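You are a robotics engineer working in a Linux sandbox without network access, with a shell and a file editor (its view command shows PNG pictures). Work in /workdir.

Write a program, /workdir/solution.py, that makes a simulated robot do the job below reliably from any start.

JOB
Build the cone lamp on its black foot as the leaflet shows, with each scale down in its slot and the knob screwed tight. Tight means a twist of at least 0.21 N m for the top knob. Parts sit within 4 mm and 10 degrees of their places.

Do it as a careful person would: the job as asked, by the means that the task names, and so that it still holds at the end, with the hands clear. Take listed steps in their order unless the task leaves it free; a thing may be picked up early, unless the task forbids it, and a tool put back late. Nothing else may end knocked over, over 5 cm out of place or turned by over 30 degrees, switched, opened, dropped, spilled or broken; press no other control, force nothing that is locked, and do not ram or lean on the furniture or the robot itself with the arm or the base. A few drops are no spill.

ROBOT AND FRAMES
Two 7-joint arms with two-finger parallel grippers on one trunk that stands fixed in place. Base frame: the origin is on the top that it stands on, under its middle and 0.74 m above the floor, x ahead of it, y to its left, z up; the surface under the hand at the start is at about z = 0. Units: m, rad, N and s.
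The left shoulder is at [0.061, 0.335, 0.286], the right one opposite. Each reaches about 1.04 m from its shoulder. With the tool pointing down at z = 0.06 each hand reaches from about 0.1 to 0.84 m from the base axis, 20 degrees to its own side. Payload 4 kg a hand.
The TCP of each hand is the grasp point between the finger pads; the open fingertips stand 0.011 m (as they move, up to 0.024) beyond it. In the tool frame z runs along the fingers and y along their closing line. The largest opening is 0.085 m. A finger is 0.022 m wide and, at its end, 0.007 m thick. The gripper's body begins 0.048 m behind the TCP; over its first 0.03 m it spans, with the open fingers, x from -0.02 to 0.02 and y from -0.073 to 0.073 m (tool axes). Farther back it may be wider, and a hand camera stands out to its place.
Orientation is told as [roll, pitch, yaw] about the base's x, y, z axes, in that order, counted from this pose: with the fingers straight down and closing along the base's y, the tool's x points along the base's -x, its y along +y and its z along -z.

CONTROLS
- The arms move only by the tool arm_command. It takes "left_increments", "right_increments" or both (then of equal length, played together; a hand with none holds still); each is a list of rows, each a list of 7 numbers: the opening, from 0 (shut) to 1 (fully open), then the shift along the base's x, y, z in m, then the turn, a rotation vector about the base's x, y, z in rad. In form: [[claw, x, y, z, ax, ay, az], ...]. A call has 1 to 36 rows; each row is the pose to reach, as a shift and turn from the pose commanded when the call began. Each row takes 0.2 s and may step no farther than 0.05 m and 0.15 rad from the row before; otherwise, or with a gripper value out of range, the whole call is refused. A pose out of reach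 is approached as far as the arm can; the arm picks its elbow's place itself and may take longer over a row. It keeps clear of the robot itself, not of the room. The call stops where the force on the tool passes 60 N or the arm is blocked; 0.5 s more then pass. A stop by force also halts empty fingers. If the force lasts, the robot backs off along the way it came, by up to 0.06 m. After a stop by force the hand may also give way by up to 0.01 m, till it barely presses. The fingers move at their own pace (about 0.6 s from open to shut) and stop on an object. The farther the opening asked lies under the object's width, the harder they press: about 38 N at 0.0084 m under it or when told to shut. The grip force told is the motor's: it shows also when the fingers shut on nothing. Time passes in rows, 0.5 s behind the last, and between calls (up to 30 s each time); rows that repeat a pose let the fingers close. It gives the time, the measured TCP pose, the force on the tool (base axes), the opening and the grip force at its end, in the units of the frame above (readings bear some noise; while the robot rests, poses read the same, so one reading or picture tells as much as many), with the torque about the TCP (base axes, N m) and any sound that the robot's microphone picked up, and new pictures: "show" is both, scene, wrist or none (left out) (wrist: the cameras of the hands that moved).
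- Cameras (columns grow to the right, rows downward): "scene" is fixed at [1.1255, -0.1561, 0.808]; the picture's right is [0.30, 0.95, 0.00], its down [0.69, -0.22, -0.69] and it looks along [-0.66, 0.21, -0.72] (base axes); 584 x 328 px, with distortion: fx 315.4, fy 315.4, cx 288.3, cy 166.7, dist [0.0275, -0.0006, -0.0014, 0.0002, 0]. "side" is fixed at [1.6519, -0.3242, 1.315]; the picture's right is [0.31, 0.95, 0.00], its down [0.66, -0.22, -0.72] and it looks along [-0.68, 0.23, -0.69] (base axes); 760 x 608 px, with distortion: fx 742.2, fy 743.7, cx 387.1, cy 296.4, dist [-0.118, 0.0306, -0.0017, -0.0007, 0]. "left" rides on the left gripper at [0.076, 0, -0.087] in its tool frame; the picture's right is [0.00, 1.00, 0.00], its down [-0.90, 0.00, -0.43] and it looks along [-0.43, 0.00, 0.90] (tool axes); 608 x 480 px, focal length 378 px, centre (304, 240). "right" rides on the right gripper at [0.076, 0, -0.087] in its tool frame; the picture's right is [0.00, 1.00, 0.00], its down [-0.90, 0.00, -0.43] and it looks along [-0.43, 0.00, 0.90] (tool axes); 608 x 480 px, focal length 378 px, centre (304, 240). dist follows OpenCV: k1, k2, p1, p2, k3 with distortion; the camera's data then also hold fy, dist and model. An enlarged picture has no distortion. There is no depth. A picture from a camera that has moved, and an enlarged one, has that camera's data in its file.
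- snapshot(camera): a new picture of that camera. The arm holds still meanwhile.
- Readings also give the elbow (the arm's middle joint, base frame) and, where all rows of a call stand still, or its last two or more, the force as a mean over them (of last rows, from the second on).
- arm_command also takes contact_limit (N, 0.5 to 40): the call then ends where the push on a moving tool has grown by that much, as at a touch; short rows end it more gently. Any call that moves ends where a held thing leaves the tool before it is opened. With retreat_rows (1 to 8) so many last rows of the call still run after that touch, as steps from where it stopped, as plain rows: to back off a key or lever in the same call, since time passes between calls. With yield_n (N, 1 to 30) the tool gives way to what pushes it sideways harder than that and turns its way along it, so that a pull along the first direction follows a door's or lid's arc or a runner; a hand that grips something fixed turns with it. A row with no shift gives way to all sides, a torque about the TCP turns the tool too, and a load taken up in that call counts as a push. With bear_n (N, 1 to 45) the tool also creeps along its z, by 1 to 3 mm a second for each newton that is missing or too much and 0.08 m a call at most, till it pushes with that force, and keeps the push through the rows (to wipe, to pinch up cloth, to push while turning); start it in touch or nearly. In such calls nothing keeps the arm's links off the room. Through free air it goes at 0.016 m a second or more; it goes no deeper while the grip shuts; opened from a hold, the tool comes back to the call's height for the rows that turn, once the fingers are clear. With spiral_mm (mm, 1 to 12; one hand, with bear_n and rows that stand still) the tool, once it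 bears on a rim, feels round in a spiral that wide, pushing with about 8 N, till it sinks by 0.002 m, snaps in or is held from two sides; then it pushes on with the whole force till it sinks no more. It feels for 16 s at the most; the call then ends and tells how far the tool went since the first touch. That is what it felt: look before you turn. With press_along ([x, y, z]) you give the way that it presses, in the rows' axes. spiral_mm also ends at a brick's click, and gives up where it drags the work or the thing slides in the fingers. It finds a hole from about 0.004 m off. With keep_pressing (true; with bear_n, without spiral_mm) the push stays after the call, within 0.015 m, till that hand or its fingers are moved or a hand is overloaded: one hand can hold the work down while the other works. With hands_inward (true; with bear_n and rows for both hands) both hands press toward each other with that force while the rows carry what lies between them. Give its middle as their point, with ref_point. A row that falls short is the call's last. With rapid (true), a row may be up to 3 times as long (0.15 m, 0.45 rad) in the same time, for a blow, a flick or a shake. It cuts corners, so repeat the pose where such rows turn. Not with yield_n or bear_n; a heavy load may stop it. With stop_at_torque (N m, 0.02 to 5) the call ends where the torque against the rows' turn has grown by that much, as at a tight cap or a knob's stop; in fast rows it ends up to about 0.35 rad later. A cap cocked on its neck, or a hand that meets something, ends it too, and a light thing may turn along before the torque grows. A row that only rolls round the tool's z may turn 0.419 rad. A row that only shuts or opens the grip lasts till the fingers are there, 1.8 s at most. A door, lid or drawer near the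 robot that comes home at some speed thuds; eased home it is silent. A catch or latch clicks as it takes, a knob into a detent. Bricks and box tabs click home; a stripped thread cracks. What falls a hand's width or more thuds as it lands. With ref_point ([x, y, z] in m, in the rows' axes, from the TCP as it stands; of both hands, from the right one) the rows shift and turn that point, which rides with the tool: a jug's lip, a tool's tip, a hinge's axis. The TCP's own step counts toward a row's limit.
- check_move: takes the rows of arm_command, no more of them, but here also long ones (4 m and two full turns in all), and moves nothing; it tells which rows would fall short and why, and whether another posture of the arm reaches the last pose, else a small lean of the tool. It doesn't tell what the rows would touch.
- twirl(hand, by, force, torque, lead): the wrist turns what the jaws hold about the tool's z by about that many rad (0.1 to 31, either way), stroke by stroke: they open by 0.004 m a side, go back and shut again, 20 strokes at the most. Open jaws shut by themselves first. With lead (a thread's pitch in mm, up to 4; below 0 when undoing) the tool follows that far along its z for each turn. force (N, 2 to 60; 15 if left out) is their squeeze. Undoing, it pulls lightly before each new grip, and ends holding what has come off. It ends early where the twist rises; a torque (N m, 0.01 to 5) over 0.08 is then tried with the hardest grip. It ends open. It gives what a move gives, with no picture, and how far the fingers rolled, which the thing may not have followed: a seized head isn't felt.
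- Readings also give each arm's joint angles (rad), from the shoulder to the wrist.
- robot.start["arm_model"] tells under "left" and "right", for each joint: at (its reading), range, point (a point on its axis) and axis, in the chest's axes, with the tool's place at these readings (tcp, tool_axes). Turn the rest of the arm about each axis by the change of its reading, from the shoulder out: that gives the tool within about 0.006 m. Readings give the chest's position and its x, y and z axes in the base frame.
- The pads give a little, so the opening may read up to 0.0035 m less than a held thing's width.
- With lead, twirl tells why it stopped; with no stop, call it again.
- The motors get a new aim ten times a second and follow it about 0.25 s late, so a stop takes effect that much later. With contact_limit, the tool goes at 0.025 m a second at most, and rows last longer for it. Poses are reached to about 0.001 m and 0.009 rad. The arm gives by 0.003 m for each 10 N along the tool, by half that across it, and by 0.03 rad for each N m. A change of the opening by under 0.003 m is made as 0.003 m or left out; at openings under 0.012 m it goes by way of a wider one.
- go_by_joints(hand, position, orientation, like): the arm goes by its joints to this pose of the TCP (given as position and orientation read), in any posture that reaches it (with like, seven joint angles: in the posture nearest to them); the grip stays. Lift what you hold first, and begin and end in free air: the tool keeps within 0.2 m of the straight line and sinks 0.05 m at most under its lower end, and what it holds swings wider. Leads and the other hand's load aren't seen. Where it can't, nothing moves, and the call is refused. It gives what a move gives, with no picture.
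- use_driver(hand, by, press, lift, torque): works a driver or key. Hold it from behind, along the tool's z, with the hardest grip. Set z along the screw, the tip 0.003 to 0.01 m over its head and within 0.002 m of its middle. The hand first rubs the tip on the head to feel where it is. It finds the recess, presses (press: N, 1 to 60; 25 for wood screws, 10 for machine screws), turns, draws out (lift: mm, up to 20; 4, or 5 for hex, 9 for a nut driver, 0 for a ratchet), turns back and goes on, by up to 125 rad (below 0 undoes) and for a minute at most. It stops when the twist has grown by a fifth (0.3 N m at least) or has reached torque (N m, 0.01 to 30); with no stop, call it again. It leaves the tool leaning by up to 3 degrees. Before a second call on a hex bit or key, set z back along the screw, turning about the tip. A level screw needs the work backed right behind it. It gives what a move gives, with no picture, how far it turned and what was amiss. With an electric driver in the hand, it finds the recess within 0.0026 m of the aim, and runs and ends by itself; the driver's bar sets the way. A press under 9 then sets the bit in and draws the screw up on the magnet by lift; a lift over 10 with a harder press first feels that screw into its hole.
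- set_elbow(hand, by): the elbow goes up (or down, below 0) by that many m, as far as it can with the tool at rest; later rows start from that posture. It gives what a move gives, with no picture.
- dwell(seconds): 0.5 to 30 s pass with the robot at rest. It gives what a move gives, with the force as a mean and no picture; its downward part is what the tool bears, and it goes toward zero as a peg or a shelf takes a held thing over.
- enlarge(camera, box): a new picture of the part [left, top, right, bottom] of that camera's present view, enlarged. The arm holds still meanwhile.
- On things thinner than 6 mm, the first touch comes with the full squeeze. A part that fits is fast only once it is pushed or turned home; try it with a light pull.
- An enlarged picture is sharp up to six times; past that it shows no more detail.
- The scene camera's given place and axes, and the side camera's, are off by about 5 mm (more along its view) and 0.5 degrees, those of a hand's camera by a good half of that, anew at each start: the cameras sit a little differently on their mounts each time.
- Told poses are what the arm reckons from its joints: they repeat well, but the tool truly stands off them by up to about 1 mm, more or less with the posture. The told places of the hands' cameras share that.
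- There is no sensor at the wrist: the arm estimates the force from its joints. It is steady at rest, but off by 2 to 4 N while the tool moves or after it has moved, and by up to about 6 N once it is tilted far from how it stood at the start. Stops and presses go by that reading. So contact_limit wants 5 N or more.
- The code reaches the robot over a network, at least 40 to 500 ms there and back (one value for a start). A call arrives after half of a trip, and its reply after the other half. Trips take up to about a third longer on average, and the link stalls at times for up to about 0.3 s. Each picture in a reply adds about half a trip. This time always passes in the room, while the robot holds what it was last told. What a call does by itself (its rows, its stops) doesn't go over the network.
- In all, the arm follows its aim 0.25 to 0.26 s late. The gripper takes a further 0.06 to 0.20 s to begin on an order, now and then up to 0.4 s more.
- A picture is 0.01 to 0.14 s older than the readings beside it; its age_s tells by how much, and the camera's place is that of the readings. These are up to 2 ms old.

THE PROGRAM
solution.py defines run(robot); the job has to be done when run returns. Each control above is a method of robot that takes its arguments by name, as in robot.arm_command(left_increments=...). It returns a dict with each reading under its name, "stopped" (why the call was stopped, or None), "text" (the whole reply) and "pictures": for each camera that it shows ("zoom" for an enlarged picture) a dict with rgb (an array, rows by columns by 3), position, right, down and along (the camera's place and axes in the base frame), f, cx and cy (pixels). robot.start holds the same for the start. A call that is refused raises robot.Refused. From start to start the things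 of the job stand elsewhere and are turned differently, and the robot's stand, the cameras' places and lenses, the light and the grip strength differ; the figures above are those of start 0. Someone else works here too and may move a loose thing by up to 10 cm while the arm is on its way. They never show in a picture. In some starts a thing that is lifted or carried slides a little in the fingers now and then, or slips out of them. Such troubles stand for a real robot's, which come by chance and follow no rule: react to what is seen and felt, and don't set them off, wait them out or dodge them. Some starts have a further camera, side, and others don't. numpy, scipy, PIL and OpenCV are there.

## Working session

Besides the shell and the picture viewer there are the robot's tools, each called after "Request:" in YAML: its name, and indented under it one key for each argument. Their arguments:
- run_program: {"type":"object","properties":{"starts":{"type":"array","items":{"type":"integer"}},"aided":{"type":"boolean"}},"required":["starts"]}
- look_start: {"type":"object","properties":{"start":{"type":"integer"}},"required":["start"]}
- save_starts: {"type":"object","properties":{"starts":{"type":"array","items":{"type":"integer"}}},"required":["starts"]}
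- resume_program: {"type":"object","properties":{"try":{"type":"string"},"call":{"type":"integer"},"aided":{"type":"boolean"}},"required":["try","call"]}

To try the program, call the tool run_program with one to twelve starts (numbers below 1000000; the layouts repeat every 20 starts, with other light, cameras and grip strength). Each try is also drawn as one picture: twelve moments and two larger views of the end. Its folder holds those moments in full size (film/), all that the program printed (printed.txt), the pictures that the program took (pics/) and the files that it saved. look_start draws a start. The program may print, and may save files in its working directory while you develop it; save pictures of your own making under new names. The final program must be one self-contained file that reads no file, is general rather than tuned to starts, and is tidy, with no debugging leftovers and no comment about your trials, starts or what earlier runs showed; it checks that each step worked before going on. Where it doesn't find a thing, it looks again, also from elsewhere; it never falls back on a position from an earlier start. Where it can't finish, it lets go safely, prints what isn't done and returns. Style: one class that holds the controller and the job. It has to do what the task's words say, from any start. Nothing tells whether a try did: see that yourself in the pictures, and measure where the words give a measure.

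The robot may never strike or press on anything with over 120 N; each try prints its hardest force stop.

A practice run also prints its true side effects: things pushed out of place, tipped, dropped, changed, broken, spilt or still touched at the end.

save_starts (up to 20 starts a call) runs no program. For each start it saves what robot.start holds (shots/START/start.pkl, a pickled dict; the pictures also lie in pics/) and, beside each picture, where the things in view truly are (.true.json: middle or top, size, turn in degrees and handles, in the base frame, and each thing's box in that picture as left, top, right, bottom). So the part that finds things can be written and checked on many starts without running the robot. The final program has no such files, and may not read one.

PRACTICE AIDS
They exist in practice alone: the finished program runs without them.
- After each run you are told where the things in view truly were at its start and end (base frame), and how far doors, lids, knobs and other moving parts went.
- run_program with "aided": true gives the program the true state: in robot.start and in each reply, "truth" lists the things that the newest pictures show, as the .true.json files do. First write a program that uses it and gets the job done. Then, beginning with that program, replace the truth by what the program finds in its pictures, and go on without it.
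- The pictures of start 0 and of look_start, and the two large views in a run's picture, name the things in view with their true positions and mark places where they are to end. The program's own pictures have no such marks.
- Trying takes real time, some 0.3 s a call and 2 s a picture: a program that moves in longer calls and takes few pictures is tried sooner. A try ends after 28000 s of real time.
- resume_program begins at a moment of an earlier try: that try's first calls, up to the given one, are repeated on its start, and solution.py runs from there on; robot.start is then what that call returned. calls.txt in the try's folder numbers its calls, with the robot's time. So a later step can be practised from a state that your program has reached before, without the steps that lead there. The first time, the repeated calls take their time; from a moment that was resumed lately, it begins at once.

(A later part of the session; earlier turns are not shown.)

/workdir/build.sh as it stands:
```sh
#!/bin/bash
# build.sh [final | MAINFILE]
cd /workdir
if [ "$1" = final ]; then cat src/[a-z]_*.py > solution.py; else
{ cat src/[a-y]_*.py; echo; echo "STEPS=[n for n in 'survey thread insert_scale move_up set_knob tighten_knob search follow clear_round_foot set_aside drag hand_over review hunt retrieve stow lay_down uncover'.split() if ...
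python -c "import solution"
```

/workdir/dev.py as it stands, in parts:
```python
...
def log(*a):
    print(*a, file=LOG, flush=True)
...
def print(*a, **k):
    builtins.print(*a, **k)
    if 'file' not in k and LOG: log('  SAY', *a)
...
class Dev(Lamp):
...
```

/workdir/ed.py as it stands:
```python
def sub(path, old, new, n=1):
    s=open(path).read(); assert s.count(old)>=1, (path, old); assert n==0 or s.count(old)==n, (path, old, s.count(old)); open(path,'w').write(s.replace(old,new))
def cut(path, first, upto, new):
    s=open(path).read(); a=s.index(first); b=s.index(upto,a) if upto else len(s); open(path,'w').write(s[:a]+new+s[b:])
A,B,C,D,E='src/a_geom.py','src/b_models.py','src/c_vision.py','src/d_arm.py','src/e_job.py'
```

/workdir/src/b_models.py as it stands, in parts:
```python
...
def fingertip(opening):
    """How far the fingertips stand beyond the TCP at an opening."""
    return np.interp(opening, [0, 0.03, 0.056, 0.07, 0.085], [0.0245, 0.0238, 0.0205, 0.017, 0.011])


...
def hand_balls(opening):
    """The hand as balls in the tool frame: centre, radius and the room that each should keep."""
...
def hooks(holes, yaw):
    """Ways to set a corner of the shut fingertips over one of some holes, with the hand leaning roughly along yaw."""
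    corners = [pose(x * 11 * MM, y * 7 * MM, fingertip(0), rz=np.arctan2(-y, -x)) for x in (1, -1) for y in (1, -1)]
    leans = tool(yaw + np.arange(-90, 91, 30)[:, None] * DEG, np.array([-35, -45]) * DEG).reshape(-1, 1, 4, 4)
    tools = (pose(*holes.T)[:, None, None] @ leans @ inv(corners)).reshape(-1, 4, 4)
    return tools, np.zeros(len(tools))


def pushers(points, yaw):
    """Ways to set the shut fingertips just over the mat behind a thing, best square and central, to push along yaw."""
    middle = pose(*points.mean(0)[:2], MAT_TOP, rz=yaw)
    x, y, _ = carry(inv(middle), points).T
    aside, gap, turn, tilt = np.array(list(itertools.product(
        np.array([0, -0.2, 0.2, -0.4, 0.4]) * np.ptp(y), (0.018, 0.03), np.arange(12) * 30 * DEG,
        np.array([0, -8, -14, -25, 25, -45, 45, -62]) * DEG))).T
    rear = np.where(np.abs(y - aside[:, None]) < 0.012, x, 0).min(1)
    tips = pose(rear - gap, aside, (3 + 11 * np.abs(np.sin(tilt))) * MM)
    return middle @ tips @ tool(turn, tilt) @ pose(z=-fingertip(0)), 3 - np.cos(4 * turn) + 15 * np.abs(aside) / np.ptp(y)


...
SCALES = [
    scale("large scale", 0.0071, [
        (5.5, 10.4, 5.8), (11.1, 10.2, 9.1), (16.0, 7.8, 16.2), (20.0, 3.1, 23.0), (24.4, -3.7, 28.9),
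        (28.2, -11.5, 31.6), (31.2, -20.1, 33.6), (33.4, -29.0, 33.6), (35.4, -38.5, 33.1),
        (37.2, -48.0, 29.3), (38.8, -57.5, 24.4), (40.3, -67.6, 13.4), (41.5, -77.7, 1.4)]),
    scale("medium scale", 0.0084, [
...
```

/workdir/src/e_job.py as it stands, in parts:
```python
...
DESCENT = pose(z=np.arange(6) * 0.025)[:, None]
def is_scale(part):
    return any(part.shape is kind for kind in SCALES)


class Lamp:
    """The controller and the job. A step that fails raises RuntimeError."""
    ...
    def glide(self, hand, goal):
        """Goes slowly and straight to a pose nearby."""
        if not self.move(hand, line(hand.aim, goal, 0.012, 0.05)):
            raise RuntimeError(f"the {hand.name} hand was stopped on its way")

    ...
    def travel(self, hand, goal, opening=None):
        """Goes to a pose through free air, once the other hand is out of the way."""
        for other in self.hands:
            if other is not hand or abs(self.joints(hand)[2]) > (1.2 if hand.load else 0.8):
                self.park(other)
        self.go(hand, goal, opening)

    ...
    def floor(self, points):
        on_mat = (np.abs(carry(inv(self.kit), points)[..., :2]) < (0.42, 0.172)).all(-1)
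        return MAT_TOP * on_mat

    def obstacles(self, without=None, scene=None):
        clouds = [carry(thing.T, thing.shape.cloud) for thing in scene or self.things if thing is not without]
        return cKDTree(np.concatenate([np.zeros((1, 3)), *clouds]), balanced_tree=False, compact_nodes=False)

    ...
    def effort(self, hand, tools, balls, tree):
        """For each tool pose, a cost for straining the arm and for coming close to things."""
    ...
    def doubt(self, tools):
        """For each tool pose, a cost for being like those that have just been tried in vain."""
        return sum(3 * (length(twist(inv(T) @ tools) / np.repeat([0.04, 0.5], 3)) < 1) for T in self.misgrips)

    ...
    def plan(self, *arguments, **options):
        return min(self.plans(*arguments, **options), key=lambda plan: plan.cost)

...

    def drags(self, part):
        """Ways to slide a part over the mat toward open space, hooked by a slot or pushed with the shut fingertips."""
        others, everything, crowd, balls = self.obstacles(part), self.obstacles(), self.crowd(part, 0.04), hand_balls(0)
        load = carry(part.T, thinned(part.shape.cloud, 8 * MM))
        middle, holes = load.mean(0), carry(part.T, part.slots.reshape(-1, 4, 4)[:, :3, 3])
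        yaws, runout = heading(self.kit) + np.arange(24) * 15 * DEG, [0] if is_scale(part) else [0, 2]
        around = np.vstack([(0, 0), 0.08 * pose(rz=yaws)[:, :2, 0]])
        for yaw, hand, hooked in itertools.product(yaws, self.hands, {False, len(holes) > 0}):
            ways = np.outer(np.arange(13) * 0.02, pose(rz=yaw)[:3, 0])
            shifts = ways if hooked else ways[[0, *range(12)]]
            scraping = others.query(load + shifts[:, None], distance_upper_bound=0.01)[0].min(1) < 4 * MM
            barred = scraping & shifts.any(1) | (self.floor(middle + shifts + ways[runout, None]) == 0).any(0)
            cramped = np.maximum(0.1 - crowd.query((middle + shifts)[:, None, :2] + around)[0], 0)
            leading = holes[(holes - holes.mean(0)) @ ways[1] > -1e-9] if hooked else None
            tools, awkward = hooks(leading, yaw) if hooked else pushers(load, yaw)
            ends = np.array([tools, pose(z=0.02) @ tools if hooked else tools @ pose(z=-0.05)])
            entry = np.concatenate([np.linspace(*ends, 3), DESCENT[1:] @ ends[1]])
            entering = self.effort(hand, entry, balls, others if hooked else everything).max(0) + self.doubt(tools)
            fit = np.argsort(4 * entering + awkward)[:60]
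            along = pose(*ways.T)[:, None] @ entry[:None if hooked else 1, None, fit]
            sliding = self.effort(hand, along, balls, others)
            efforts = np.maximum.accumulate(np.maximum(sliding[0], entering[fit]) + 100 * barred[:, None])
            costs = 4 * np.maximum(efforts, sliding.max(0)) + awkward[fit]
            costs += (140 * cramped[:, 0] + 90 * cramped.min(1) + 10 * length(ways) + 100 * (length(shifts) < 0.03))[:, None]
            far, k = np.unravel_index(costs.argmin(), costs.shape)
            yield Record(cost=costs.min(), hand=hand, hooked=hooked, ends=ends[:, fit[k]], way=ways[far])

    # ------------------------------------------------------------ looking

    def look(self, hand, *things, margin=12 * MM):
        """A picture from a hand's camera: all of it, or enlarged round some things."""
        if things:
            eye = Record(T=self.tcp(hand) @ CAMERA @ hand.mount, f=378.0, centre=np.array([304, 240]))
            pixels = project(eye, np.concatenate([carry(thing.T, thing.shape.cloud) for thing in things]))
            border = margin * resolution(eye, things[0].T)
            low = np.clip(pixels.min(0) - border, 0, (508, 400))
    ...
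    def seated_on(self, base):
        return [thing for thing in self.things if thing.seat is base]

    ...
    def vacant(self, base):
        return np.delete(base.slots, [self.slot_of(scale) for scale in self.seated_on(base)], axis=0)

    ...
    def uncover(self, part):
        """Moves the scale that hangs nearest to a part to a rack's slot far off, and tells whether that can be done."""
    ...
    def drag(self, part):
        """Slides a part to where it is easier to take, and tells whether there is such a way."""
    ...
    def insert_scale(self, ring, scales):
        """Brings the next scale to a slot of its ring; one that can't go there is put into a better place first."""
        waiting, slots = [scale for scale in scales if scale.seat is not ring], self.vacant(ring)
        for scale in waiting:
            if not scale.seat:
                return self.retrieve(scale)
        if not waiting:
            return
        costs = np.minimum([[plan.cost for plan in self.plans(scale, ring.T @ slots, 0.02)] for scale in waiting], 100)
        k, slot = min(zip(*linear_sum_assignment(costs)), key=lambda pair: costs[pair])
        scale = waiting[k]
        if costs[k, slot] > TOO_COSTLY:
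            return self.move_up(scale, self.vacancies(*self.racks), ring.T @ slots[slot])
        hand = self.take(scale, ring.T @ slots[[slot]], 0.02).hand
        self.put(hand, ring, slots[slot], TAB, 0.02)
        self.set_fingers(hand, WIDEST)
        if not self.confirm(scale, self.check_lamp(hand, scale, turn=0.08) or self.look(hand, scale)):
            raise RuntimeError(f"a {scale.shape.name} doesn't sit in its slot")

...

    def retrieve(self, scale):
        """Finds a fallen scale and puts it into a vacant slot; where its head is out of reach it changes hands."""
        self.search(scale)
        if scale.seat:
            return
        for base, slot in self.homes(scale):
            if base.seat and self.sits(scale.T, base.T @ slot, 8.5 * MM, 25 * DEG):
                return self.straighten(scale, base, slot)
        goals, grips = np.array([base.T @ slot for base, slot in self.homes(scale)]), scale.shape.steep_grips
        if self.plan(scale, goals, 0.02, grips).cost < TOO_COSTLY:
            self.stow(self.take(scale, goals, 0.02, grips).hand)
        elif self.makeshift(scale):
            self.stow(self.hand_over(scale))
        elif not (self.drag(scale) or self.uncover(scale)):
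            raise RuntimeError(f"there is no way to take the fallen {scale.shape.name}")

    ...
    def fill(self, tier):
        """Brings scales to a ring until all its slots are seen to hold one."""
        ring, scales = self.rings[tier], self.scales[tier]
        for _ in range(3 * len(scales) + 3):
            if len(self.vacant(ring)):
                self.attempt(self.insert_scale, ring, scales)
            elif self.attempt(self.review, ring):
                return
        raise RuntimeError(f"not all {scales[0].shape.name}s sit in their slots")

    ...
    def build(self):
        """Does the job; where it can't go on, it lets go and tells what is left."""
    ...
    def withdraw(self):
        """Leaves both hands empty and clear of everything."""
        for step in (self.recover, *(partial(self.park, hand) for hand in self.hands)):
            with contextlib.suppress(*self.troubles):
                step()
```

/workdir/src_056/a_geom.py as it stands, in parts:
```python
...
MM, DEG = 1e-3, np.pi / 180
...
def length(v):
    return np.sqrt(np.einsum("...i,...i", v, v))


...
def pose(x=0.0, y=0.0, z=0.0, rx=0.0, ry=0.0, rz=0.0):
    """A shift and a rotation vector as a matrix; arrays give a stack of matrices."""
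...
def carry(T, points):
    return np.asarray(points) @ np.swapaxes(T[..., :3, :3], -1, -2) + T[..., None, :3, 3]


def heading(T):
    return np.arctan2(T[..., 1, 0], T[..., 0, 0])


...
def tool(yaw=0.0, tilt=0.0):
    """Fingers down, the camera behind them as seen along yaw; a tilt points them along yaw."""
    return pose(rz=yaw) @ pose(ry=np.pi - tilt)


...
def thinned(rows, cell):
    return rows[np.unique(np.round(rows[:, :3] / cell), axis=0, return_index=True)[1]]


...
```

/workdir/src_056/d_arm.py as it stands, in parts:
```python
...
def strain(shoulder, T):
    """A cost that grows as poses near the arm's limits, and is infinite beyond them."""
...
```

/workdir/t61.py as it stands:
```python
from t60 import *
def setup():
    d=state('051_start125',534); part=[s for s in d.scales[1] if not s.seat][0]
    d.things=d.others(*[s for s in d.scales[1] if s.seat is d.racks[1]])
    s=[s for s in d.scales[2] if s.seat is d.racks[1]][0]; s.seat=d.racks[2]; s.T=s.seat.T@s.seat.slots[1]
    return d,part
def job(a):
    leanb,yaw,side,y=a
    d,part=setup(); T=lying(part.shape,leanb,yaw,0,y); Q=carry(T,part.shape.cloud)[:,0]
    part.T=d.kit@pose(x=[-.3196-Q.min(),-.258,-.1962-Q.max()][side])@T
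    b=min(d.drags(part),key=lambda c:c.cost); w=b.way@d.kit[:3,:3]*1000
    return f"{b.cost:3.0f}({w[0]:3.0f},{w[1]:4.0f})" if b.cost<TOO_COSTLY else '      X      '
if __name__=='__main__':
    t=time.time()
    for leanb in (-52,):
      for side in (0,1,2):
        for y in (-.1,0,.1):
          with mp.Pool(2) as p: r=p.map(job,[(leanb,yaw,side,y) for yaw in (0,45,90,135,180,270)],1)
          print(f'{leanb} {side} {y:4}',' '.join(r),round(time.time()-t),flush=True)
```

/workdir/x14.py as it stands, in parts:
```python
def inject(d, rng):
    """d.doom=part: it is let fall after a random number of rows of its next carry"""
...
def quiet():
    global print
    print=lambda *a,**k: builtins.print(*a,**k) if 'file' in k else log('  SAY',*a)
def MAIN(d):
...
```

```bash
cd /workdir && cat > e62.py <<'E'
from ed import *
cut(E,"    def drags(self, part):","    # ------------------------------------------------------------ looking",'''    def drags(self, part):
        """Ways to slide a part over the mat toward open space, hooked by a slot or pushed with the shut fingertips.

        A part that may roll on stays well short of the mat's edge.
        """
        others, everything, crowd, balls = self.obstacles(part), self.obstacles(), self.crowd(part, 0.04), hand_balls(0)
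        load = carry(part.T, thinned(part.shape.cloud, 8 * MM))
        middle, holes = load.mean(0), carry(part.T, part.slots.reshape(-1, 4, 4)[:, :3, 3])
        yaws, runout = heading(self.kit) + np.arange(24) * 15 * DEG, [0] if is_scale(part) else [0, 2]
        around = np.vstack([(0, 0), 0.08 * pose(rz=yaws)[:, :2, 0]])
        for yaw, hand, hooked in itertools.product(yaws, self.hands, {False, len(holes) > 0}):
            ways = np.outer(np.arange(17) * 0.02, pose(rz=yaw)[:3, 0])
            shifts, tree = (ways, others) if hooked else (ways[[0, *range(16)]], everything)
            scraping = others.query(load + shifts[:, None], distance_upper_bound=0.01)[0].min(1) < 4 * MM
            barred = scraping & shifts.any(1) | (self.floor(middle + shifts + ways[runout, None]) == 0).any(0)
            cramped = np.maximum(0.1 - crowd.query((middle + shifts)[:, None, :2] + around)[0], 0)
            tools, awkward = hooks(holes, yaw) if hooked else pushers(load, yaw)
            awkward += 4 * self.doubt(tools)
            fit = np.argsort(awkward + 4 * self.effort(hand, tools, balls, tree))[:80]
            ends = np.array([tools[fit], pose(z=0.02) @ tools[fit] if hooked else tools[fit] @ pose(z=-0.05)])
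            entry = np.concatenate([np.linspace(*ends, 3), DESCENT[1:] @ ends[1]])
            entering = self.effort(hand, entry, balls, tree).max(0)
            sliding = self.effort(hand, pose(*ways.T)[:, None] @ entry[:None if hooked else 1, None], balls, others)
            efforts = np.maximum.accumulate(np.maximum(sliding[0], entering) + 100 * barred[:, None])
            there = 140 * cramped[:, 0] + 90 * cramped.min(1) + 10 * length(ways) + 100 * (length(shifts) < 0.03)
            costs = 4 * np.maximum(efforts, sliding.max(0)) + awkward[fit] + there[:, None]
            far, k = np.unravel_index(costs.argmin(), costs.shape)
            yield Record(cost=costs.min(), hand=hand, hooked=hooked, ends=ends[:, k], way=ways[far])

''')
sub(B,'''    """Ways to set a corner of the shut fingertips over one of some holes, with the hand leaning roughly along yaw."""
''','''    """Ways to set a corner of the shut fingertips over a hole that leads along yaw, with their costs."""
    holes = holes[(holes - holes.mean(0)) @ pose(rz=yaw)[:3, 0] > -1e-9]
''')
sub(B,'''"""Ways to set the shut fingertips just over the mat behind a thing, best square and central, to push along yaw."""''','''"""Ways to set the shut fingertips just over the mat, behind a thing that is to go along yaw, with their costs."""''')
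sub(B,"    return middle @ tips @ tool(turn, tilt) @ pose(z=-fingertip(0)), 3 - np.cos(4 * turn) + 15 * np.abs(aside) / np.ptp(y)",
"    costs = 3 - np.cos(4 * turn) + 15 * np.abs(aside) / np.ptp(y)\n    return middle @ tips @ tool(turn, tilt) @ pose(z=-fingertip(0)), costs")
sub(E,'''        waiting, slots = [scale for scale in scales if scale.seat is not ring], self.vacant(ring)
        for scale in waiting:
            if not scale.seat:
                return self.retrieve(scale)
        if not waiting:
            return
''','''        waiting, slots = [scale for scale in scales if scale.seat and scale.seat is not ring], self.vacant(ring)
        for scale in scales:
            if not scale.seat and not (waiting and self.can_wait(scale)):
                return self.retrieve(scale, bool(waiting))
        if not waiting:
            return
''')
sub(E,'''    def retrieve(self, scale):
''','''    def can_wait(self, scale):
        """Tells whether a fallen scale lies away from the lamp, where there is more room once its rack is empty."""
        return scale.seen and scale.T[2, 3] < 0.07 and norm((scale.T - self.foot.T)[:2, 3]) > 0.19

    def retrieve(self, scale, others_left):
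''')
sub(E,'''        elif not (self.drag(scale) or self.uncover(scale)):
''','''        elif not (others_left and self.can_wait(scale) or self.drag(scale) or self.uncover(scale)):
''')
sub(E,"range(3 * len(scales) + 3)","range(2 * len(scales) + 16)")
E
python e62.py; timeout 570 python t61.py
```

```text
-52 0 -0.1  23( 21,  77)  18( -0, -80)  26( 16, -58)  24( 21, -77)  22( 16, -58)  27( 16, -58) 26
-52 0    0  26( 30, -52)  27( 16, -58)  26( 16, -58)  24( 16,  58)  22( 16, -58)  27( 16,  58) 58
-52 0  0.1  20( 16, -58)  18( 30, -52)  18( 42, -42)  17( 30, -52)  17( 21,  77)  21( 52, -30) 84
-52 1 -0.1  18(  0, 280)  18( -0, -80)  19( -0, -60)  18(  0, 280)  17(  0, 280)  19( -0, -60) 111
-52 1    0  15(  0, 180)  15( -0, 160)  14(  0, 180)  15( -0, 160)  15(  0, 180)  14(  0, 180) 144
-52 1  0.1  13( -0,  60)  13( -0,  60)  12( -0,  80)  13( -0,  60)  13( -0,  60)  12( -0,  80) 172
-52 2 -0.1  22(-16,  58)  25(-16,  58)       X        26( -0, -60)  25(-16,  58)       X       201
-52 2    0  22(-16,  58)  25(-30,  52)  28(-16, -58)  27(-16, -58)  26(-16,  58)  28(-16, -58) 237
-52 2  0.1  17(-16,  58)  18(-30, -52)  19(-42, -42)  19(-30, -52)  20(-30, -52)  19(-42, -42) 268
```

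```bash
cd /workdir && python - <<'E'
s=open('x14.py').read()
s=s[:s.index('def MAIN')]+'''def MAIN(d):
    quiet(); rng=np.random.default_rng(int(d.robot.start['pictures']['left']['rgb'].astype(int).sum())); inject(d,rng)
    st=Record(skip=int(rng.integers(0,3)),victim=None,left=3)
    def take(self,part,*a):
        inner=part.shape is SCALES[1] and part.seat is self.racks[1] and carry(inv(self.kit),part.T[None,:3,3])[0,0]>-.32
        seated=bool(part.seat); plan=Lamp.take(self,part,*a)
        if inner and st.victim is None:
            st.skip-=1
            if st.skip<0: st.victim=part; st.T=part.origin
        if part is st.victim and seated and st.left and sys._getframe(1).f_code.co_name=='insert_scale':
            y=carry(inv(self.kit),st.T[None,:3,3])[0,1]
            T=pose(*(self.kit[:3,1]*(rng.choice([-.1,0,.1])-y)*(st.left<3 and not self.seated_on(self.racks[1]))))@st.T
            goal=T@pose(rng.uniform(.008,.02),0,rng.uniform(.09,.15))@inv(plan.hand.hold)
            if np.isfinite(strain(plan.hand.shoulder,goal)):
                st.left-=1; self.travel(plan.hand,goal); self.doom=part; self.rows=0; self.glide(plan.hand,plan.hand.aim)
        return plan
    Dev.take=take
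    def thread(self,part):
        if part is self.rings[2]: log('MEDIUM DONE'); builtins.print('medium done',3-st.left); raise KeyboardInterrupt
        return plain(self,part)
    plain=Dev.thread; Dev.thread=thread
    try: d.build()
    except KeyboardInterrupt: d.withdraw()
'''
open('x16.py','w').write(s)
E
./build.sh x16.py
```

```text
(no output)
```

Request:
run_program:
  starts: [240,241,242,243,244,245,246,247]

```text
start 240: the program ran to its end; ended at 2107 s after 846 calls; force stops 0; side effects: none; picture: runs/057_start240/film.png
truly, at the start (base frame, m): light sleeve middle [0.453, 0.088, 0.052], turned -139.0 degrees; large lamp ring middle [0.622, -0.077, 0.029], turned 141.0 degrees; large veneer scale middle [0.743, -0.135, 0.069], turned 135.0 degrees; large veneer scale middle [0.673, -0.206, 0.069], turned 135.0 degrees; large veneer scale middle [0.602, -0.277, 0.069], turned 135.0 degrees; large veneer scale middle [0.791, -0.183, 0.069], turned -45.0 degrees; large veneer scale middle [0.72, -0.253, 0.069], turned -45.0 degrees; large veneer scale middle [0.65, -0.324, 0.069], turned -45.0 degrees; medium lamp ring middle [0.482, -0.194, 0.027], turned -125.0 degrees; medium veneer scale middle [0.28, 0.328, 0.078], turned 135.0 degrees; medium veneer scale middle [0.209, 0.258, 0.078], turned 135.0 degrees; medium veneer scale middle [0.138, 0.187, 0.078], turned 135.0 degrees; medium veneer scale middle [0.335, 0.273, 0.078], turned -45.0 degrees; medium veneer scale middle [0.265, 0.202, 0.078], turned -45.0 degrees; medium veneer scale middle [0.194, 0.131, 0.078], turned -45.0 degrees; small lamp ring middle [0.545, 0.146, 0.014], turned -18.0 degrees
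truly, at the end (base frame, m): light sleeve middle [0.438, -0.029, 0.072], turned -133.0 degrees; large lamp ring middle [0.438, -0.028, 0.134], turned 135.0 degrees; large veneer scale middle [0.377, -0.045, 0.092], turned -165.0 degrees; large veneer scale middle [0.5, -0.012, 0.092], turned 15.0 degrees; large veneer scale middle [0.483, -0.074, 0.092], turned -45.0 degrees; large veneer scale middle [0.393, 0.017, 0.092], turned 136.0 degrees; large veneer scale middle [0.455, 0.033, 0.092], turned 75.0 degrees; large veneer scale middle [0.422, -0.09, 0.092], turned -106.0 degrees; medium lamp ring middle [0.438, -0.028, 0.172], turned -165.0 degrees; medium veneer scale middle [0.496, -0.043, 0.141], turned -15.0 degrees; medium veneer scale middle [0.209, 0.258, 0.078], turned 135.0 degrees; medium veneer scale middle [0.138, 0.187, 0.078], turned 135.0 degrees; medium veneer scale middle [0.376, 0.223, 0.046], turned -161.0 degrees; medium veneer scale middle [0.265, 0.202, 0.078], turned -45.0 degrees; medium veneer scale middle [0.194, 0.131, 0.078], turned -45.0 degrees; small lamp ring middle [0.545, 0.146, 0.014], turned -18.0 degrees

start 241: the program ran to its end; ended at 2821 s after 1363 calls; force stops 0; side effects: none; picture: runs/057_start241/film.png
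truly, at the start (base frame, m): light sleeve middle [0.688, 0.098, 0.016], turned -45.0 degrees; large lamp ring middle [0.651, -0.064, 0.029], turned 135.0 degrees; large veneer scale middle [0.743, -0.135, 0.069], turned 135.0 degrees; large veneer scale middle [0.673, -0.206, 0.069], turned 135.0 degrees; large veneer scale middle [0.602, -0.277, 0.069], turned 135.0 degrees; large veneer scale middle [0.791, -0.183, 0.069], turned -45.0 degrees; large veneer scale middle [0.72, -0.253, 0.069], turned -45.0 degrees; large veneer scale middle [0.65, -0.324, 0.069], turned -45.0 degrees; medium lamp ring middle [0.53, -0.202, 0.027], turned -100.0 degrees; medium veneer scale middle [0.28, 0.328, 0.078], turned 135.0 degrees; medium veneer scale middle [0.209, 0.258, 0.078], turned 135.0 degrees; medium veneer scale middle [0.138, 0.187, 0.078], turned 135.0 degrees; medium veneer scale middle [0.335, 0.273, 0.078], turned -45.0 degrees; medium veneer scale middle [0.265, 0.202, 0.078], turned -45.0 degrees; medium veneer scale middle [0.194, 0.131, 0.078], turned -45.0 degrees; small lamp ring middle [0.588, 0.096, 0.014], turned 151.0 degrees
truly, at the end (base frame, m): light sleeve middle [0.439, -0.029, 0.072], turned -51.0 degrees; large lamp ring middle [0.439, -0.028, 0.134], turned 133.0 degrees; large veneer scale middle [0.377, -0.043, 0.092], turned -166.0 degrees; large veneer scale middle [0.458, 0.033, 0.092], turned 71.0 degrees; large veneer scale middle [0.501, -0.013, 0.092], turned 13.0 degrees; large veneer scale middle [0.395, 0.018, 0.092], turned 135.0 degrees; large veneer scale middle [0.421, -0.089, 0.092], turned -107.0 degrees; large veneer scale middle [0.483, -0.074, 0.092], turned -47.0 degrees; medium lamp ring middle [0.439,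 -0.028, 0.172], turned -165.0 degrees; medium veneer scale middle [0.496, -0.044, 0.141], turned -15.0 degrees; medium veneer scale middle [0.454, -0.086, 0.141], turned -76.0 degrees; medium veneer scale middle [0.481, 0.013, 0.141], turned 45.0 degrees; medium veneer scale middle [0.382, -0.013, 0.141], turned 165.0 degrees; medium veneer scale middle [0.259, 0.117, 0.03], turned -147.0 degrees; medium veneer scale middle [0.396, -0.069, 0.141], turned -136.0 degrees; small lamp ring middle [0.588, 0.096, 0.014], turned 151.0 degrees

start 242: the program ran to its end; ended at 2409 s after 1056 calls; force stops 0; side effects: none; picture: runs/057_start242/film.png
truly, at the start (base frame, m): light sleeve middle [0.541, 0.059, 0.052], turned 26.0 degrees; large lamp ring middle [0.651, -0.064, 0.029], turned 135.0 degrees; large veneer scale middle [0.743, -0.135, 0.069], turned 135.0 degrees; large veneer scale middle [0.673, -0.206, 0.069], turned 135.0 degrees; large veneer scale middle [0.602, -0.277, 0.069], turned 135.0 degrees; large veneer scale middle [0.791, -0.183, 0.069], turned -45.0 degrees; large veneer scale middle [0.72, -0.253, 0.069], turned -45.0 degrees; large veneer scale middle [0.65, -0.324, 0.069], turned -45.0 degrees; medium lamp ring middle [0.52, -0.18, 0.027], turned 50.0 degrees; medium veneer scale middle [0.28, 0.328, 0.078], turned 135.0 degrees; medium veneer scale middle [0.209, 0.258, 0.078], turned 135.0 degrees; medium veneer scale middle [0.138, 0.187, 0.078], turned 135.0 degrees; medium veneer scale middle [0.335, 0.273, 0.078], turned -45.0 degrees; medium veneer scale middle [0.265, 0.202, 0.078], turned -45.0 degrees; medium veneer scale middle [0.194, 0.131, 0.078], turned -45.0 degrees; small lamp ring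 middle [0.537, 0.158, 0.014], turned 51.0 degrees
truly, at the end (base frame, m): light sleeve middle [0.439, -0.027, 0.072], turned 106.0 degrees; large lamp ring middle [0.439, -0.028, 0.134], turned -165.0 degrees; large veneer scale middle [0.378, -0.045, 0.092], turned -164.0 degrees; large veneer scale middle [0.422, -0.089, 0.092], turned -106.0 degrees; large veneer scale middle [0.455, 0.034, 0.092], turned 76.0 degrees; large veneer scale middle [0.393, 0.017, 0.092], turned 135.0 degrees; large veneer scale middle [0.484, -0.073, 0.092], turned -46.0 degrees; large veneer scale middle [0.5, -0.011, 0.092], turned 15.0 degrees; medium lamp ring middle [0.438, -0.028, 0.172], turned 15.0 degrees; medium veneer scale middle [0.496, -0.043, 0.141], turned -15.0 degrees; medium veneer scale middle [0.209, 0.258, 0.078], turned 135.0 degrees; medium veneer scale middle [0.138, 0.187, 0.078], turned 135.0 degrees; medium veneer scale middle [0.283, 0.155, 0.03], turned -174.0 degrees; medium veneer scale middle [0.265, 0.202, 0.078], turned -45.0 degrees; medium veneer scale middle [0.194, 0.131, 0.078], turned -45.0 degrees; small lamp ring middle [0.537, 0.159, 0.014], turned 51.0 degrees

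start 243: the program ran to its end; ended at 3771 s after 1970 calls; force stops 0; side effects: none; picture: runs/057_start243/film.png
truly, at the start (base frame, m): light sleeve middle [0.536, 0.074, 0.052], turned -169.0 degrees; large lamp ring middle [0.651, -0.064, 0.029], turned 135.0 degrees; large veneer scale middle [0.743, -0.135, 0.069], turned 135.0 degrees; large veneer scale middle [0.673, -0.206, 0.069], turned 135.0 degrees; large veneer scale middle [0.602, -0.277, 0.069], turned 135.0 degrees; large veneer scale middle [0.791, -0.183, 0.069], turned -45.0 degrees; large veneer scale middle [0.72, -0.253, 0.069], turned -45.0 degrees; large veneer scale middle [0.65, -0.324, 0.069], turned -45.0 degrees; medium lamp ring middle [0.509, -0.182, 0.027], turned 145.0 degrees; medium veneer scale middle [0.28, 0.328, 0.078], turned 135.0 degrees; medium veneer scale middle [0.209, 0.258, 0.078], turned 135.0 degrees; medium veneer scale middle [0.138, 0.187, 0.078], turned 135.0 degrees; medium veneer scale middle [0.335, 0.273, 0.078], turned -45.0 degrees; medium veneer scale middle [0.265, 0.202, 0.078], turned -45.0 degrees; medium veneer scale middle [0.194, 0.131, 0.078], turned -45.0 degrees; small lamp ring middle [0.621, 0.106, 0.011], turned -155.0 degrees
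truly, at the end (base frame, m): light sleeve middle [0.439, -0.029, 0.072], turned -177.0 degrees; large lamp ring middle [0.439, -0.028, 0.134], turned -164.0 degrees; large veneer scale middle [0.377, -0.046, 0.092], turned -165.0 degrees; large veneer scale middle [0.5, -0.011, 0.092], turned 16.0 degrees; large veneer scale middle [0.484, -0.073, 0.092], turned -44.0 degrees; large veneer scale middle [0.392, 0.015, 0.092], turned 137.0 degrees; large veneer scale middle [0.454, 0.033, 0.092], turned 76.0 degrees; large veneer scale middle [0.424, -0.09, 0.092], turned -102.0 degrees; medium lamp ring middle [0.438, -0.028, 0.172], turned 75.0 degrees; medium veneer scale middle [0.381, -0.013, 0.141], turned 165.0 degrees; medium veneer scale middle [0.48, 0.013, 0.141], turned 45.0 degrees; medium veneer scale middle [0.454, -0.086, 0.141], turned -75.0 degrees; medium veneer scale middle [0.495, -0.044, 0.141], turned -15.0 degrees; medium veneer scale middle [0.397, -0.07, 0.141], turned -135.0 degrees; medium veneer scale middle [0.145, 0.034, 0.028], turned -170.0 degrees; small lamp ring middle [0.621, 0.106, 0.011], turned -155.0 degrees

start 244: the program ran to its end; ended at 3642 s after 1663 calls; force stops 0; side effects: none; picture: runs/057_start244/film.png
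truly, at the start (base frame, m): light sleeve middle [0.601, 0.028, 0.052], turned 135.0 degrees; large lamp ring middle [0.679, -0.038, 0.029], turned 123.0 degrees; large veneer scale middle [0.743, -0.135, 0.069], turned 135.0 degrees; large veneer scale middle [0.673, -0.206, 0.069], turned 135.0 degrees; large veneer scale middle [0.602, -0.277, 0.069], turned 135.0 degrees; large veneer scale middle [0.791, -0.183, 0.069], turned -45.0 degrees; large veneer scale middle [0.72, -0.253, 0.069], turned -45.0 degrees; large veneer scale middle [0.65, -0.324, 0.069], turned -45.0 degrees; medium lamp ring middle [0.52, -0.158, 0.027], turned -97.0 degrees; medium veneer scale middle [0.28, 0.328, 0.078], turned 135.0 degrees; medium veneer scale middle [0.209, 0.258, 0.078], turned 135.0 degrees; medium veneer scale middle [0.138, 0.187, 0.078], turned 135.0 degrees; medium veneer scale middle [0.335, 0.273, 0.078], turned -45.0 degrees; medium veneer scale middle [0.265, 0.202, 0.078], turned -45.0 degrees; medium veneer scale middle [0.194, 0.131, 0.078], turned -45.0 degrees; small lamp ring middle [0.565, 0.117, 0.014], turned -59.0 degrees
truly, at the end (base frame, m): light sleeve middle [0.438, -0.028, 0.072], turned 119.0 degrees; large lamp ring middle [0.439, -0.028, 0.134], turned 76.0 degrees; large veneer scale middle [0.378, -0.046, 0.092], turned -164.0 degrees; large veneer scale middle [0.485, -0.072, 0.092], turned -43.0 degrees; large veneer scale middle [0.454, 0.034, 0.092], turned 77.0 degrees; large veneer scale middle [0.393, 0.016, 0.092], turned 135.0 degrees; large veneer scale middle [0.424, -0.09, 0.092], turned -104.0 degrees; large veneer scale middle [0.5, -0.01, 0.092], turned 16.0 degrees; medium lamp ring middle [0.438, -0.028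, 0.172], turned -165.0 degrees; medium veneer scale middle [0.454, -0.085, 0.141], turned -75.0 degrees; medium veneer scale middle [0.48, 0.014, 0.141], turned 46.0 degrees; medium veneer scale middle [0.496, -0.043, 0.141], turned -14.0 degrees; medium veneer scale middle [0.381, -0.013, 0.141], turned 165.0 degrees; medium veneer scale middle [0.377, 0.201, 0.033], turned 97.0 degrees; medium veneer scale middle [0.397, -0.07, 0.141], turned -135.0 degrees; small lamp ring middle [0.565, 0.117, 0.014], turned -59.0 degrees

start 245: the program ran to its end; ended at 3505 s after 1387 calls; force stops 0; side effects: none; picture: runs/057_start245/film.png
truly, at the start (base frame, m): light sleeve middle [0.704, 0.086, 0.017], turned -47.0 degrees; large lamp ring middle [0.618, -0.028, 0.029], turned 42.0 degrees; large veneer scale middle [0.743, -0.135, 0.069], turned 135.0 degrees; large veneer scale middle [0.673, -0.206, 0.069], turned 135.0 degrees; large veneer scale middle [0.602, -0.277, 0.069], turned 135.0 degrees; large veneer scale middle [0.791, -0.183, 0.069], turned -45.0 degrees; large veneer scale middle [0.72, -0.254, 0.069], turned -45.0 degrees; large veneer scale middle [0.65, -0.324, 0.069], turned -45.0 degrees; medium lamp ring middle [0.522, -0.204, 0.027], turned 171.0 degrees; medium veneer scale middle [0.28, 0.328, 0.078], turned 135.0 degrees; medium veneer scale middle [0.209, 0.258, 0.078], turned 135.0 degrees; medium veneer scale middle [0.138, 0.187, 0.078], turned 135.0 degrees; medium veneer scale middle [0.335, 0.273, 0.078], turned -45.0 degrees; medium veneer scale middle [0.265, 0.202, 0.078], turned -45.0 degrees; medium veneer scale middle [0.194, 0.131, 0.078], turned -45.0 degrees; small lamp ring middle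 [0.489, 0.079, 0.014], turned -110.0 degrees
truly, at the end (base frame, m): light sleeve middle [0.439, -0.029, 0.072], turned -36.0 degrees; large lamp ring middle [0.439, -0.029, 0.134], turned 73.0 degrees; large veneer scale middle [0.377, -0.044, 0.092], turned -166.0 degrees; large veneer scale middle [0.483, -0.075, 0.092], turned -46.0 degrees; large veneer scale middle [0.421, -0.09, 0.092], turned -106.0 degrees; large veneer scale middle [0.394, 0.017, 0.092], turned 135.0 degrees; large veneer scale middle [0.501, -0.014, 0.092], turned 13.0 degrees; large veneer scale middle [0.456, 0.032, 0.092], turned 75.0 degrees; medium lamp ring middle [0.439, -0.029, 0.172], turned 134.0 degrees; medium veneer scale middle [0.424, 0.028, 0.141], turned 104.0 degrees; medium veneer scale middle [0.396, -0.07, 0.141], turned -135.0 degrees; medium veneer scale middle [0.48, 0.013, 0.141], turned 46.0 degrees; medium veneer scale middle [0.453, -0.086, 0.141], turned -76.0 degrees; medium veneer scale middle [0.229, 0.103, 0.03], turned -15.0 degrees; medium veneer scale middle [0.495, -0.045, 0.141], turned -15.0 degrees; small lamp ring middle [0.489, 0.079, 0.014], turned -110.0 degrees

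start 246: the program ran to its end; ended at 1589 s after 846 calls; force stops 0; side effects: none; picture: runs/057_start246/film.png
truly, at the start (base frame, m): light sleeve middle [0.725, 0.06, 0.016], turned 138.0 degrees; large lamp ring middle [0.651, -0.064, 0.029], turned 135.0 degrees; large veneer scale middle [0.743, -0.135, 0.069], turned 135.0 degrees; large veneer scale middle [0.673, -0.206, 0.069], turned 135.0 degrees; large veneer scale middle [0.602, -0.277, 0.069], turned 135.0 degrees; large veneer scale middle [0.791, -0.183, 0.069], turned -45.0 degrees; large veneer scale middle [0.72, -0.254, 0.069], turned -45.0 degrees; large veneer scale middle [0.65, -0.324, 0.069], turned -45.0 degrees; medium lamp ring middle [0.493, -0.172, 0.027], turned 93.0 degrees; medium veneer scale middle [0.28, 0.328, 0.078], turned 135.0 degrees; medium veneer scale middle [0.209, 0.258, 0.078], turned 135.0 degrees; medium veneer scale middle [0.138, 0.187, 0.078], turned 135.0 degrees; medium veneer scale middle [0.335, 0.273, 0.078], turned -45.0 degrees; medium veneer scale middle [0.265, 0.202, 0.078], turned -45.0 degrees; medium veneer scale middle [0.194, 0.131, 0.078], turned -45.0 degrees; small lamp ring middle [0.561, 0.024, 0.014], turned 68.0 degrees
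truly, at the end (base frame, m): light sleeve middle [0.439, -0.029, 0.072], turned 69.0 degrees; large lamp ring middle [0.439, -0.028, 0.134], turned -165.0 degrees; large veneer scale middle [0.377, -0.045, 0.092], turned -165.0 degrees; large veneer scale middle [0.484, -0.073, 0.092], turned -45.0 degrees; large veneer scale middle [0.5, -0.012, 0.092], turned 15.0 degrees; large veneer scale middle [0.394, 0.017, 0.092], turned 132.0 degrees; large veneer scale middle [0.422, -0.09, 0.092], turned -106.0 degrees; large veneer scale middle [0.455, 0.033, 0.092], turned 75.0 degrees; medium lamp ring middle [0.439, -0.028, 0.172], turned 75.0 degrees; medium veneer scale middle [0.423, 0.029, 0.141], turned 106.0 degrees; medium veneer scale middle [0.496, -0.044, 0.141], turned -15.0 degrees; medium veneer scale middle [0.397, -0.07, 0.141], turned -135.0 degrees; medium veneer scale middle [0.454, -0.085, 0.141], turned -75.0 degrees; medium veneer scale middle [0.48, 0.013, 0.141], turned 46.0 degrees; medium veneer scale middle [0.225, 0.078, 0.046], turned 118.0 degrees; small lamp ring middle [0.561, 0.024, 0.014], turned 68.0 degrees

start 247: the program ran to its end; ended at 2314 s after 1071 calls; force stops 0; side effects: none; picture: runs/057_start247/film.png
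truly, at the start (base frame, m): light sleeve middle [0.479, 0.223, 0.052], turned -56.0 degrees; large lamp ring middle [0.625, -0.112, 0.029], turned -37.0 degrees; large veneer scale middle [0.743, -0.135, 0.069], turned 135.0 degrees; large veneer scale middle [0.673, -0.206, 0.069], turned 135.0 degrees; large veneer scale middle [0.602, -0.277, 0.069], turned 135.0 degrees; large veneer scale middle [0.791, -0.183, 0.069], turned -45.0 degrees; large veneer scale middle [0.72, -0.253, 0.069], turned -45.0 degrees; large veneer scale middle [0.65, -0.324, 0.069], turned -45.0 degrees; medium lamp ring middle [0.504, -0.189, 0.027], turned 150.0 degrees; medium veneer scale middle [0.28, 0.328, 0.078], turned 135.0 degrees; medium veneer scale middle [0.209, 0.258, 0.078], turned 135.0 degrees; medium veneer scale middle [0.138, 0.187, 0.078], turned 135.0 degrees; medium veneer scale middle [0.335, 0.273, 0.078], turned -45.0 degrees; medium veneer scale middle [0.265, 0.202, 0.078], turned -45.0 degrees; medium veneer scale middle [0.194, 0.131, 0.078], turned -45.0 degrees; small lamp ring middle [0.556, 0.055, 0.014], turned -167.0 degrees
truly, at the end (base frame, m): light sleeve middle [0.438, -0.028, 0.072], turned -57.0 degrees; large lamp ring middle [0.439, -0.028, 0.134], turned 15.0 degrees; large veneer scale middle [0.377, -0.045, 0.092], turned -164.0 degrees; large veneer scale middle [0.455, 0.034, 0.092], turned 75.0 degrees; large veneer scale middle [0.484, -0.073, 0.092], turned -45.0 degrees; large veneer scale middle [0.393, 0.017, 0.092], turned 135.0 degrees; large veneer scale middle [0.422, -0.09, 0.092], turned -106.0 degrees; large veneer scale middle [0.5, -0.011, 0.092], turned 15.0 degrees; medium lamp ring middle [0.439, -0.028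, 0.172], turned 135.0 degrees; medium veneer scale middle [0.496, -0.044, 0.141], turned -15.0 degrees; medium veneer scale middle [0.454, -0.085, 0.141], turned -75.0 degrees; medium veneer scale middle [0.424, 0.029, 0.141], turned 105.0 degrees; medium veneer scale middle [0.382, -0.013, 0.141], turned 164.0 degrees; medium veneer scale middle [0.48, 0.013, 0.141], turned 45.0 degrees; medium veneer scale middle [0.211, 0.095, 0.03], turned 43.0 degrees; small lamp ring middle [0.556, 0.055, 0.014], turned -167.0 degrees
```

```bash
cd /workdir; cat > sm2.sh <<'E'
#!/bin/bash
for f in /workdir/runs/$1*/log.txt; do echo "== $(basename $(dirname $f))"; grep -E '^(DROP|GIVE|   drags|   proof|  SAY|hand_over|uncover|lay_down|MEDIUM|Trace)|passed its limit' $f | grep -v slipped | sed -E 's/\[[-0-9. ]+\] yaw/yaw/; s/(medium|large|small) scale //; s/([0-9]{2,})\.[0-9]?/\1/g; s/ +/ /g; s/SAY Trying again/AGAIN/; s/moved [0-9.]+ //; s/hooked False //; s/drags kit \[\[[^]]*\]\]/drags/; s/\[\[ ?/[/; s/ ?\]\]/]/; s/kit //' | uniq | cut -c1-70 | head -${2:-16} | tr '\n' ';'; echo; done
E
chmod +x sm2.sh; ./sm2.sh 057 34
```

```text
== 057_start240
DROP yaw -45 lean 0.8 [-298 99 205]; AGAIN: the was not found.; SAY Stopping: the was not found. Not done: the medium scales, the sma;
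== 057_start241
 proof large ring yaw 3.9 lean 0.2 [75 69 9.3] 0.97; proof medium ring yaw 19 lean 0.1 [188 -99 9.6] 0.97;DROP yaw -45 lean 0.7 [-298 -0. 196]; proof yaw 133 lean 142 [-210 -0.6 25] 0.67;hand_over #530 t=950 cpu=72;DROP yaw -44 lean 0.7 [-297 -0.8 249]; proof yaw -146 lean 142 [-223 -32 25] 0.66; proof yaw -146 lean 142 [-223 -33 25] 0.66; drags cost 46 right way [-20 -77 0. ] lean 0;uncover #758 t=1432 cpu=135; proof yaw -146 lean 142 [-223 -33 25] 0.66; drags cost 45 right way [-20 -77 0. ] lean 0;uncover #841 t=1624 cpu=166; proof yaw -146 lean 142 [-223 -33 25] 0.66; drags cost 46 right way [-20 -77 0. ] lean 0;uncover #925 t=1807 cpu=194; AGAIN: there is no way to take the fallen medium scale.; proof yaw -146 lean 142 [-223 -33 25] 0.67; drags cost 46 right way [-20 -77 0. ] lean 0;uncover #988 t=1948 cpu=222; AGAIN: there is no way to take the fallen medium scale.; proof yaw -146 lean 142 [-223 -33 25] 0.67; drags cost 46 right way [-20 -77 0. ] lean 0;uncover #1051 t=2091 cpu=252; AGAIN: there is no way to take the fallen medium scale.; proof yaw -146 lean 142 [-223 -33 25] 0.66; drags cost 45 right way [-20 -77 0. ] lean 0;uncover #1114 t=2236 cpu=283; AGAIN: there is no way to take the fallen medium scale.; proof yaw -146 lean 142 [-223 -33 25] 0.67; drags cost 46 right way [-20 -77 0. ] lean 0;uncover #1177 t=2379 cpu=313; AGAIN: there is no way to take the fallen medium scale.; proof yaw -146 lean 142 [-223 -33 25] 0.67;
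== 057_start242
 proof sleeve yaw 85 lean 90 [23 104 26] 0.75; proof large ring yaw 15 lean 0.0 [174 84 9.] 0.95; proof medium ring yaw 49 lean 0.2 [164 -90 9.2] 0.94;DROP yaw -44 lean 0.8 [-296 99 201]; proof yaw 70 lean 71 [-151 147 40] 0.17; AGAIN: the was not found.; proof yaw 71 lean 77 [-207 227 30] 0.15; proof yaw 71 lean 76 [-196 227 31] 0.16; AGAIN: the was not found.; proof yaw 71 lean 77 [-213 227 30] 0.15; AGAIN: the was not found.; SAY Stopping: the was not found. Not done: the medium scales, the sma;
== 057_start243
 proof yaw -44 lean 31 [345 -100 107] 0.60;DROP yaw -44 lean 0.5 [-300 -100 249]; proof yaw 140 lean 142 [-215 -102 25] 0.64; proof yaw 140 lean 143 [-215 -102 25] 0.63; drags cost 19 right way [ 0. -60 0.] lean 0; proof yaw -156 lean 142 [-217 -103 25] 0.64; drags cost 124 left way [0. 0. 0.] lean 8;uncover #712 t=1232 cpu=136; proof yaw -156 lean 142 [-217 -103 25] 0.64; drags cost 27 left way [-60 -0. 0.] lean 0; proof yaw 174 lean 142 [-217 -101 25] 0.65; drags cost 33 left way [-30 52 0.] lean 8; proof yaw 106 lean 143 [-218 -98 25] 0.64; drags cost 20 right way [ -0. -80 0.] lean 0; proof yaw 177 lean 142 [-215 -108 24] 0.66; drags cost 44 left way [-60 -0. 0.] lean 0;uncover #980 t=1794 cpu=234; proof yaw 177 lean 142 [-215 -108 25] 0.65; drags cost 32 left way [-60 -0. 0.] lean 0; proof yaw 145 lean 142 [-215 -110 25] 0.64;hand_over #1108 t=2049 cpu=267;DROP yaw -44 lean 0.4 [-292 -99 250]; proof yaw 108 lean 89 [-219 -60 17] 0.63; drags cost 23 right way [ 0. -60 0.] lean 8; proof yaw 121 lean 89 [-215 -100 17] 0.55; drags cost 23 right way [ 0. -60 0.] lean 8; proof yaw 140 lean 90 [-212 -140 16] 0.60; drags cost 27 left way [-15 -58 0. ] lean 0; proof yaw 170 lean 90 [-205 -164 15] 0.60; drags cost 17 left way [-60 -0. 0.] lean 0; proof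 yaw -169 lean 145 [-226 -185 16] 0.66; drags cost 521 left way [0. 0. 0.] lean 8;uncover #1525 t=2890 cpu=414; AGAIN: there is no way to take the fallen medium scale.;
== 057_start244
DROP yaw -45 lean 0.8 [-298 -0.5 242]; proof yaw 134 lean 90 [-209 40 16] 0.57; proof yaw 135 lean 11 [-342 -100 105] 0.71; proof yaw 134 lean 90 [-209 40 16] 0.58; proof yaw 14 lean 118 [-234 25 36] 0.36; proof yaw -165 lean 68 [-237 107 31] 0.40; proof yaw -167 lean 58 [-233 106 38] 0.39; proof yaw -47 lean 90 [-259 90 56] 0.33; proof yaw -48 lean 95 [-261 91 52] 0.31; proof yaw -170 lean 79 [-240 110 22] 0.33; drags cost 23 left way [-15 -58 0. ] lean 62; proof yaw 149 lean 90 [-210 38 17] 0.58; drags cost 25 right way [-20 77 0. ] lean 8; proof yaw 170 lean 73 [-216 123 23] 0.23; proof yaw 179 lean 61 [-214 116 36] 0.44; proof yaw 170 lean 88 [-220 121 11] 0.23; proof yaw 118 lean 89 [-206 46 18] 0.64; AGAIN: there is no way to bring the to its place.; proof yaw 117 lean 89 [-207 46 18] 0.64; drags cost 26 right way [ 0. 120 0.] lean 0; AGAIN: the was not found.; proof yaw -158 lean 117 [-208 193 -37] 0.18; AGAIN: the was not found.; proof yaw 21 lean 62 [-200 155 -7.] 0.21; AGAIN: the was not found.; SAY Stopping: the was not found. Not done: the medium scales, the sma;
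== 057_start245
DROP yaw -44 lean 0.8 [-300 0.8 239]; proof yaw 81 lean 141 [-213 9. 26] 0.67; proof yaw 100 lean 87 [-222 19 -6.7] 0.48; drags cost 19 right way [ 0. 140 0.] lean 8; AGAIN: the was not found.; proof yaw 25 lean 142 [-247 -40 26] 0.68; drags cost 18 right way [ 0. 200 0.] lean 0; proof yaw -11 lean 142 [-241 137 25] 0.63;hand_over #744 t=1646 cpu=280;DROP yaw -45 lean 0.7 [-299 -100 241]; proof yaw 56 lean 142 [-227 -75 26] 0.64; drags cost 20 right way [ 0. 220 0.] lean 0; AGAIN: the was not found.; SAY Stopping: the was not found. Not done: the medium scales, the sma;
== 057_start246
DROP yaw -44 lean 0.7 [-295 -100 226]; proof yaw 119 lean 178 [-203 -122 23] 0.60; drags cost 125 left way [0. 0. 0.] lean 0;uncover #558 t=998 cpu=81; proof yaw 119 lean 178 [-203 -122 23] 0.59; drags cost 119 right way [0. 0. 0.] lean 25;uncover #611 t=1098 cpu=94; AGAIN: there is no way to take the fallen medium scale.; proof yaw 119 lean 178 [-203 -122 23] 0.60; drags cost 119 right way [0. 0. 0.] lean 25;uncover #644 t=1166 cpu=106; AGAIN: there is no way to take the fallen medium scale.; proof yaw 119 lean 178 [-203 -122 23] 0.59; drags cost 119 right way [0. 0. 0.] lean 25;uncover #677 t=1235 cpu=118; AGAIN: there is no way to take the fallen medium scale.; proof yaw 119 lean 178 [-203 -122 23] 0.60; drags cost 119 right way [0. 0. 0.] lean 25;uncover #710 t=1305 cpu=129; AGAIN: there is no way to take the fallen medium scale.; proof yaw 119 lean 178 [-203 -122 23] 0.60; drags cost 119 right way [0. 0. 0.] lean 25;uncover #743 t=1372 cpu=140; AGAIN: there is no way to take the fallen medium scale.; proof yaw 119 lean 178 [-203 -122 23] 0.60; drags cost 119 right way [0. 0. 0.] lean 25;uncover #776 t=1438 cpu=151; AGAIN: there is no way to take the fallen medium scale.;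 proof yaw 119 lean 178 [-203 -122 23] 0.60; drags cost 119 right way [0. 0. 0.] lean 25;uncover #809 t=1506 cpu=162; AGAIN: there is no way to take the fallen medium scale.; proof yaw 119 lean 178 [-203 -122 23] 0.60; drags cost 119 right way [0. 0. 0.] lean 25;
== 057_start247
DROP yaw -44 lean 0.5 [-295 -101 210]; proof yaw 100 lean 88 [-246 -81 -6.4] 0.52; proof yaw 110 lean 88 [-246 -80 -6.8] 0.53; drags cost 15 right way [ -0. 260 0.] lean 8; AGAIN: the was not found.; SAY Stopping: the was not found. Not done: the medium scales, the sma;
```

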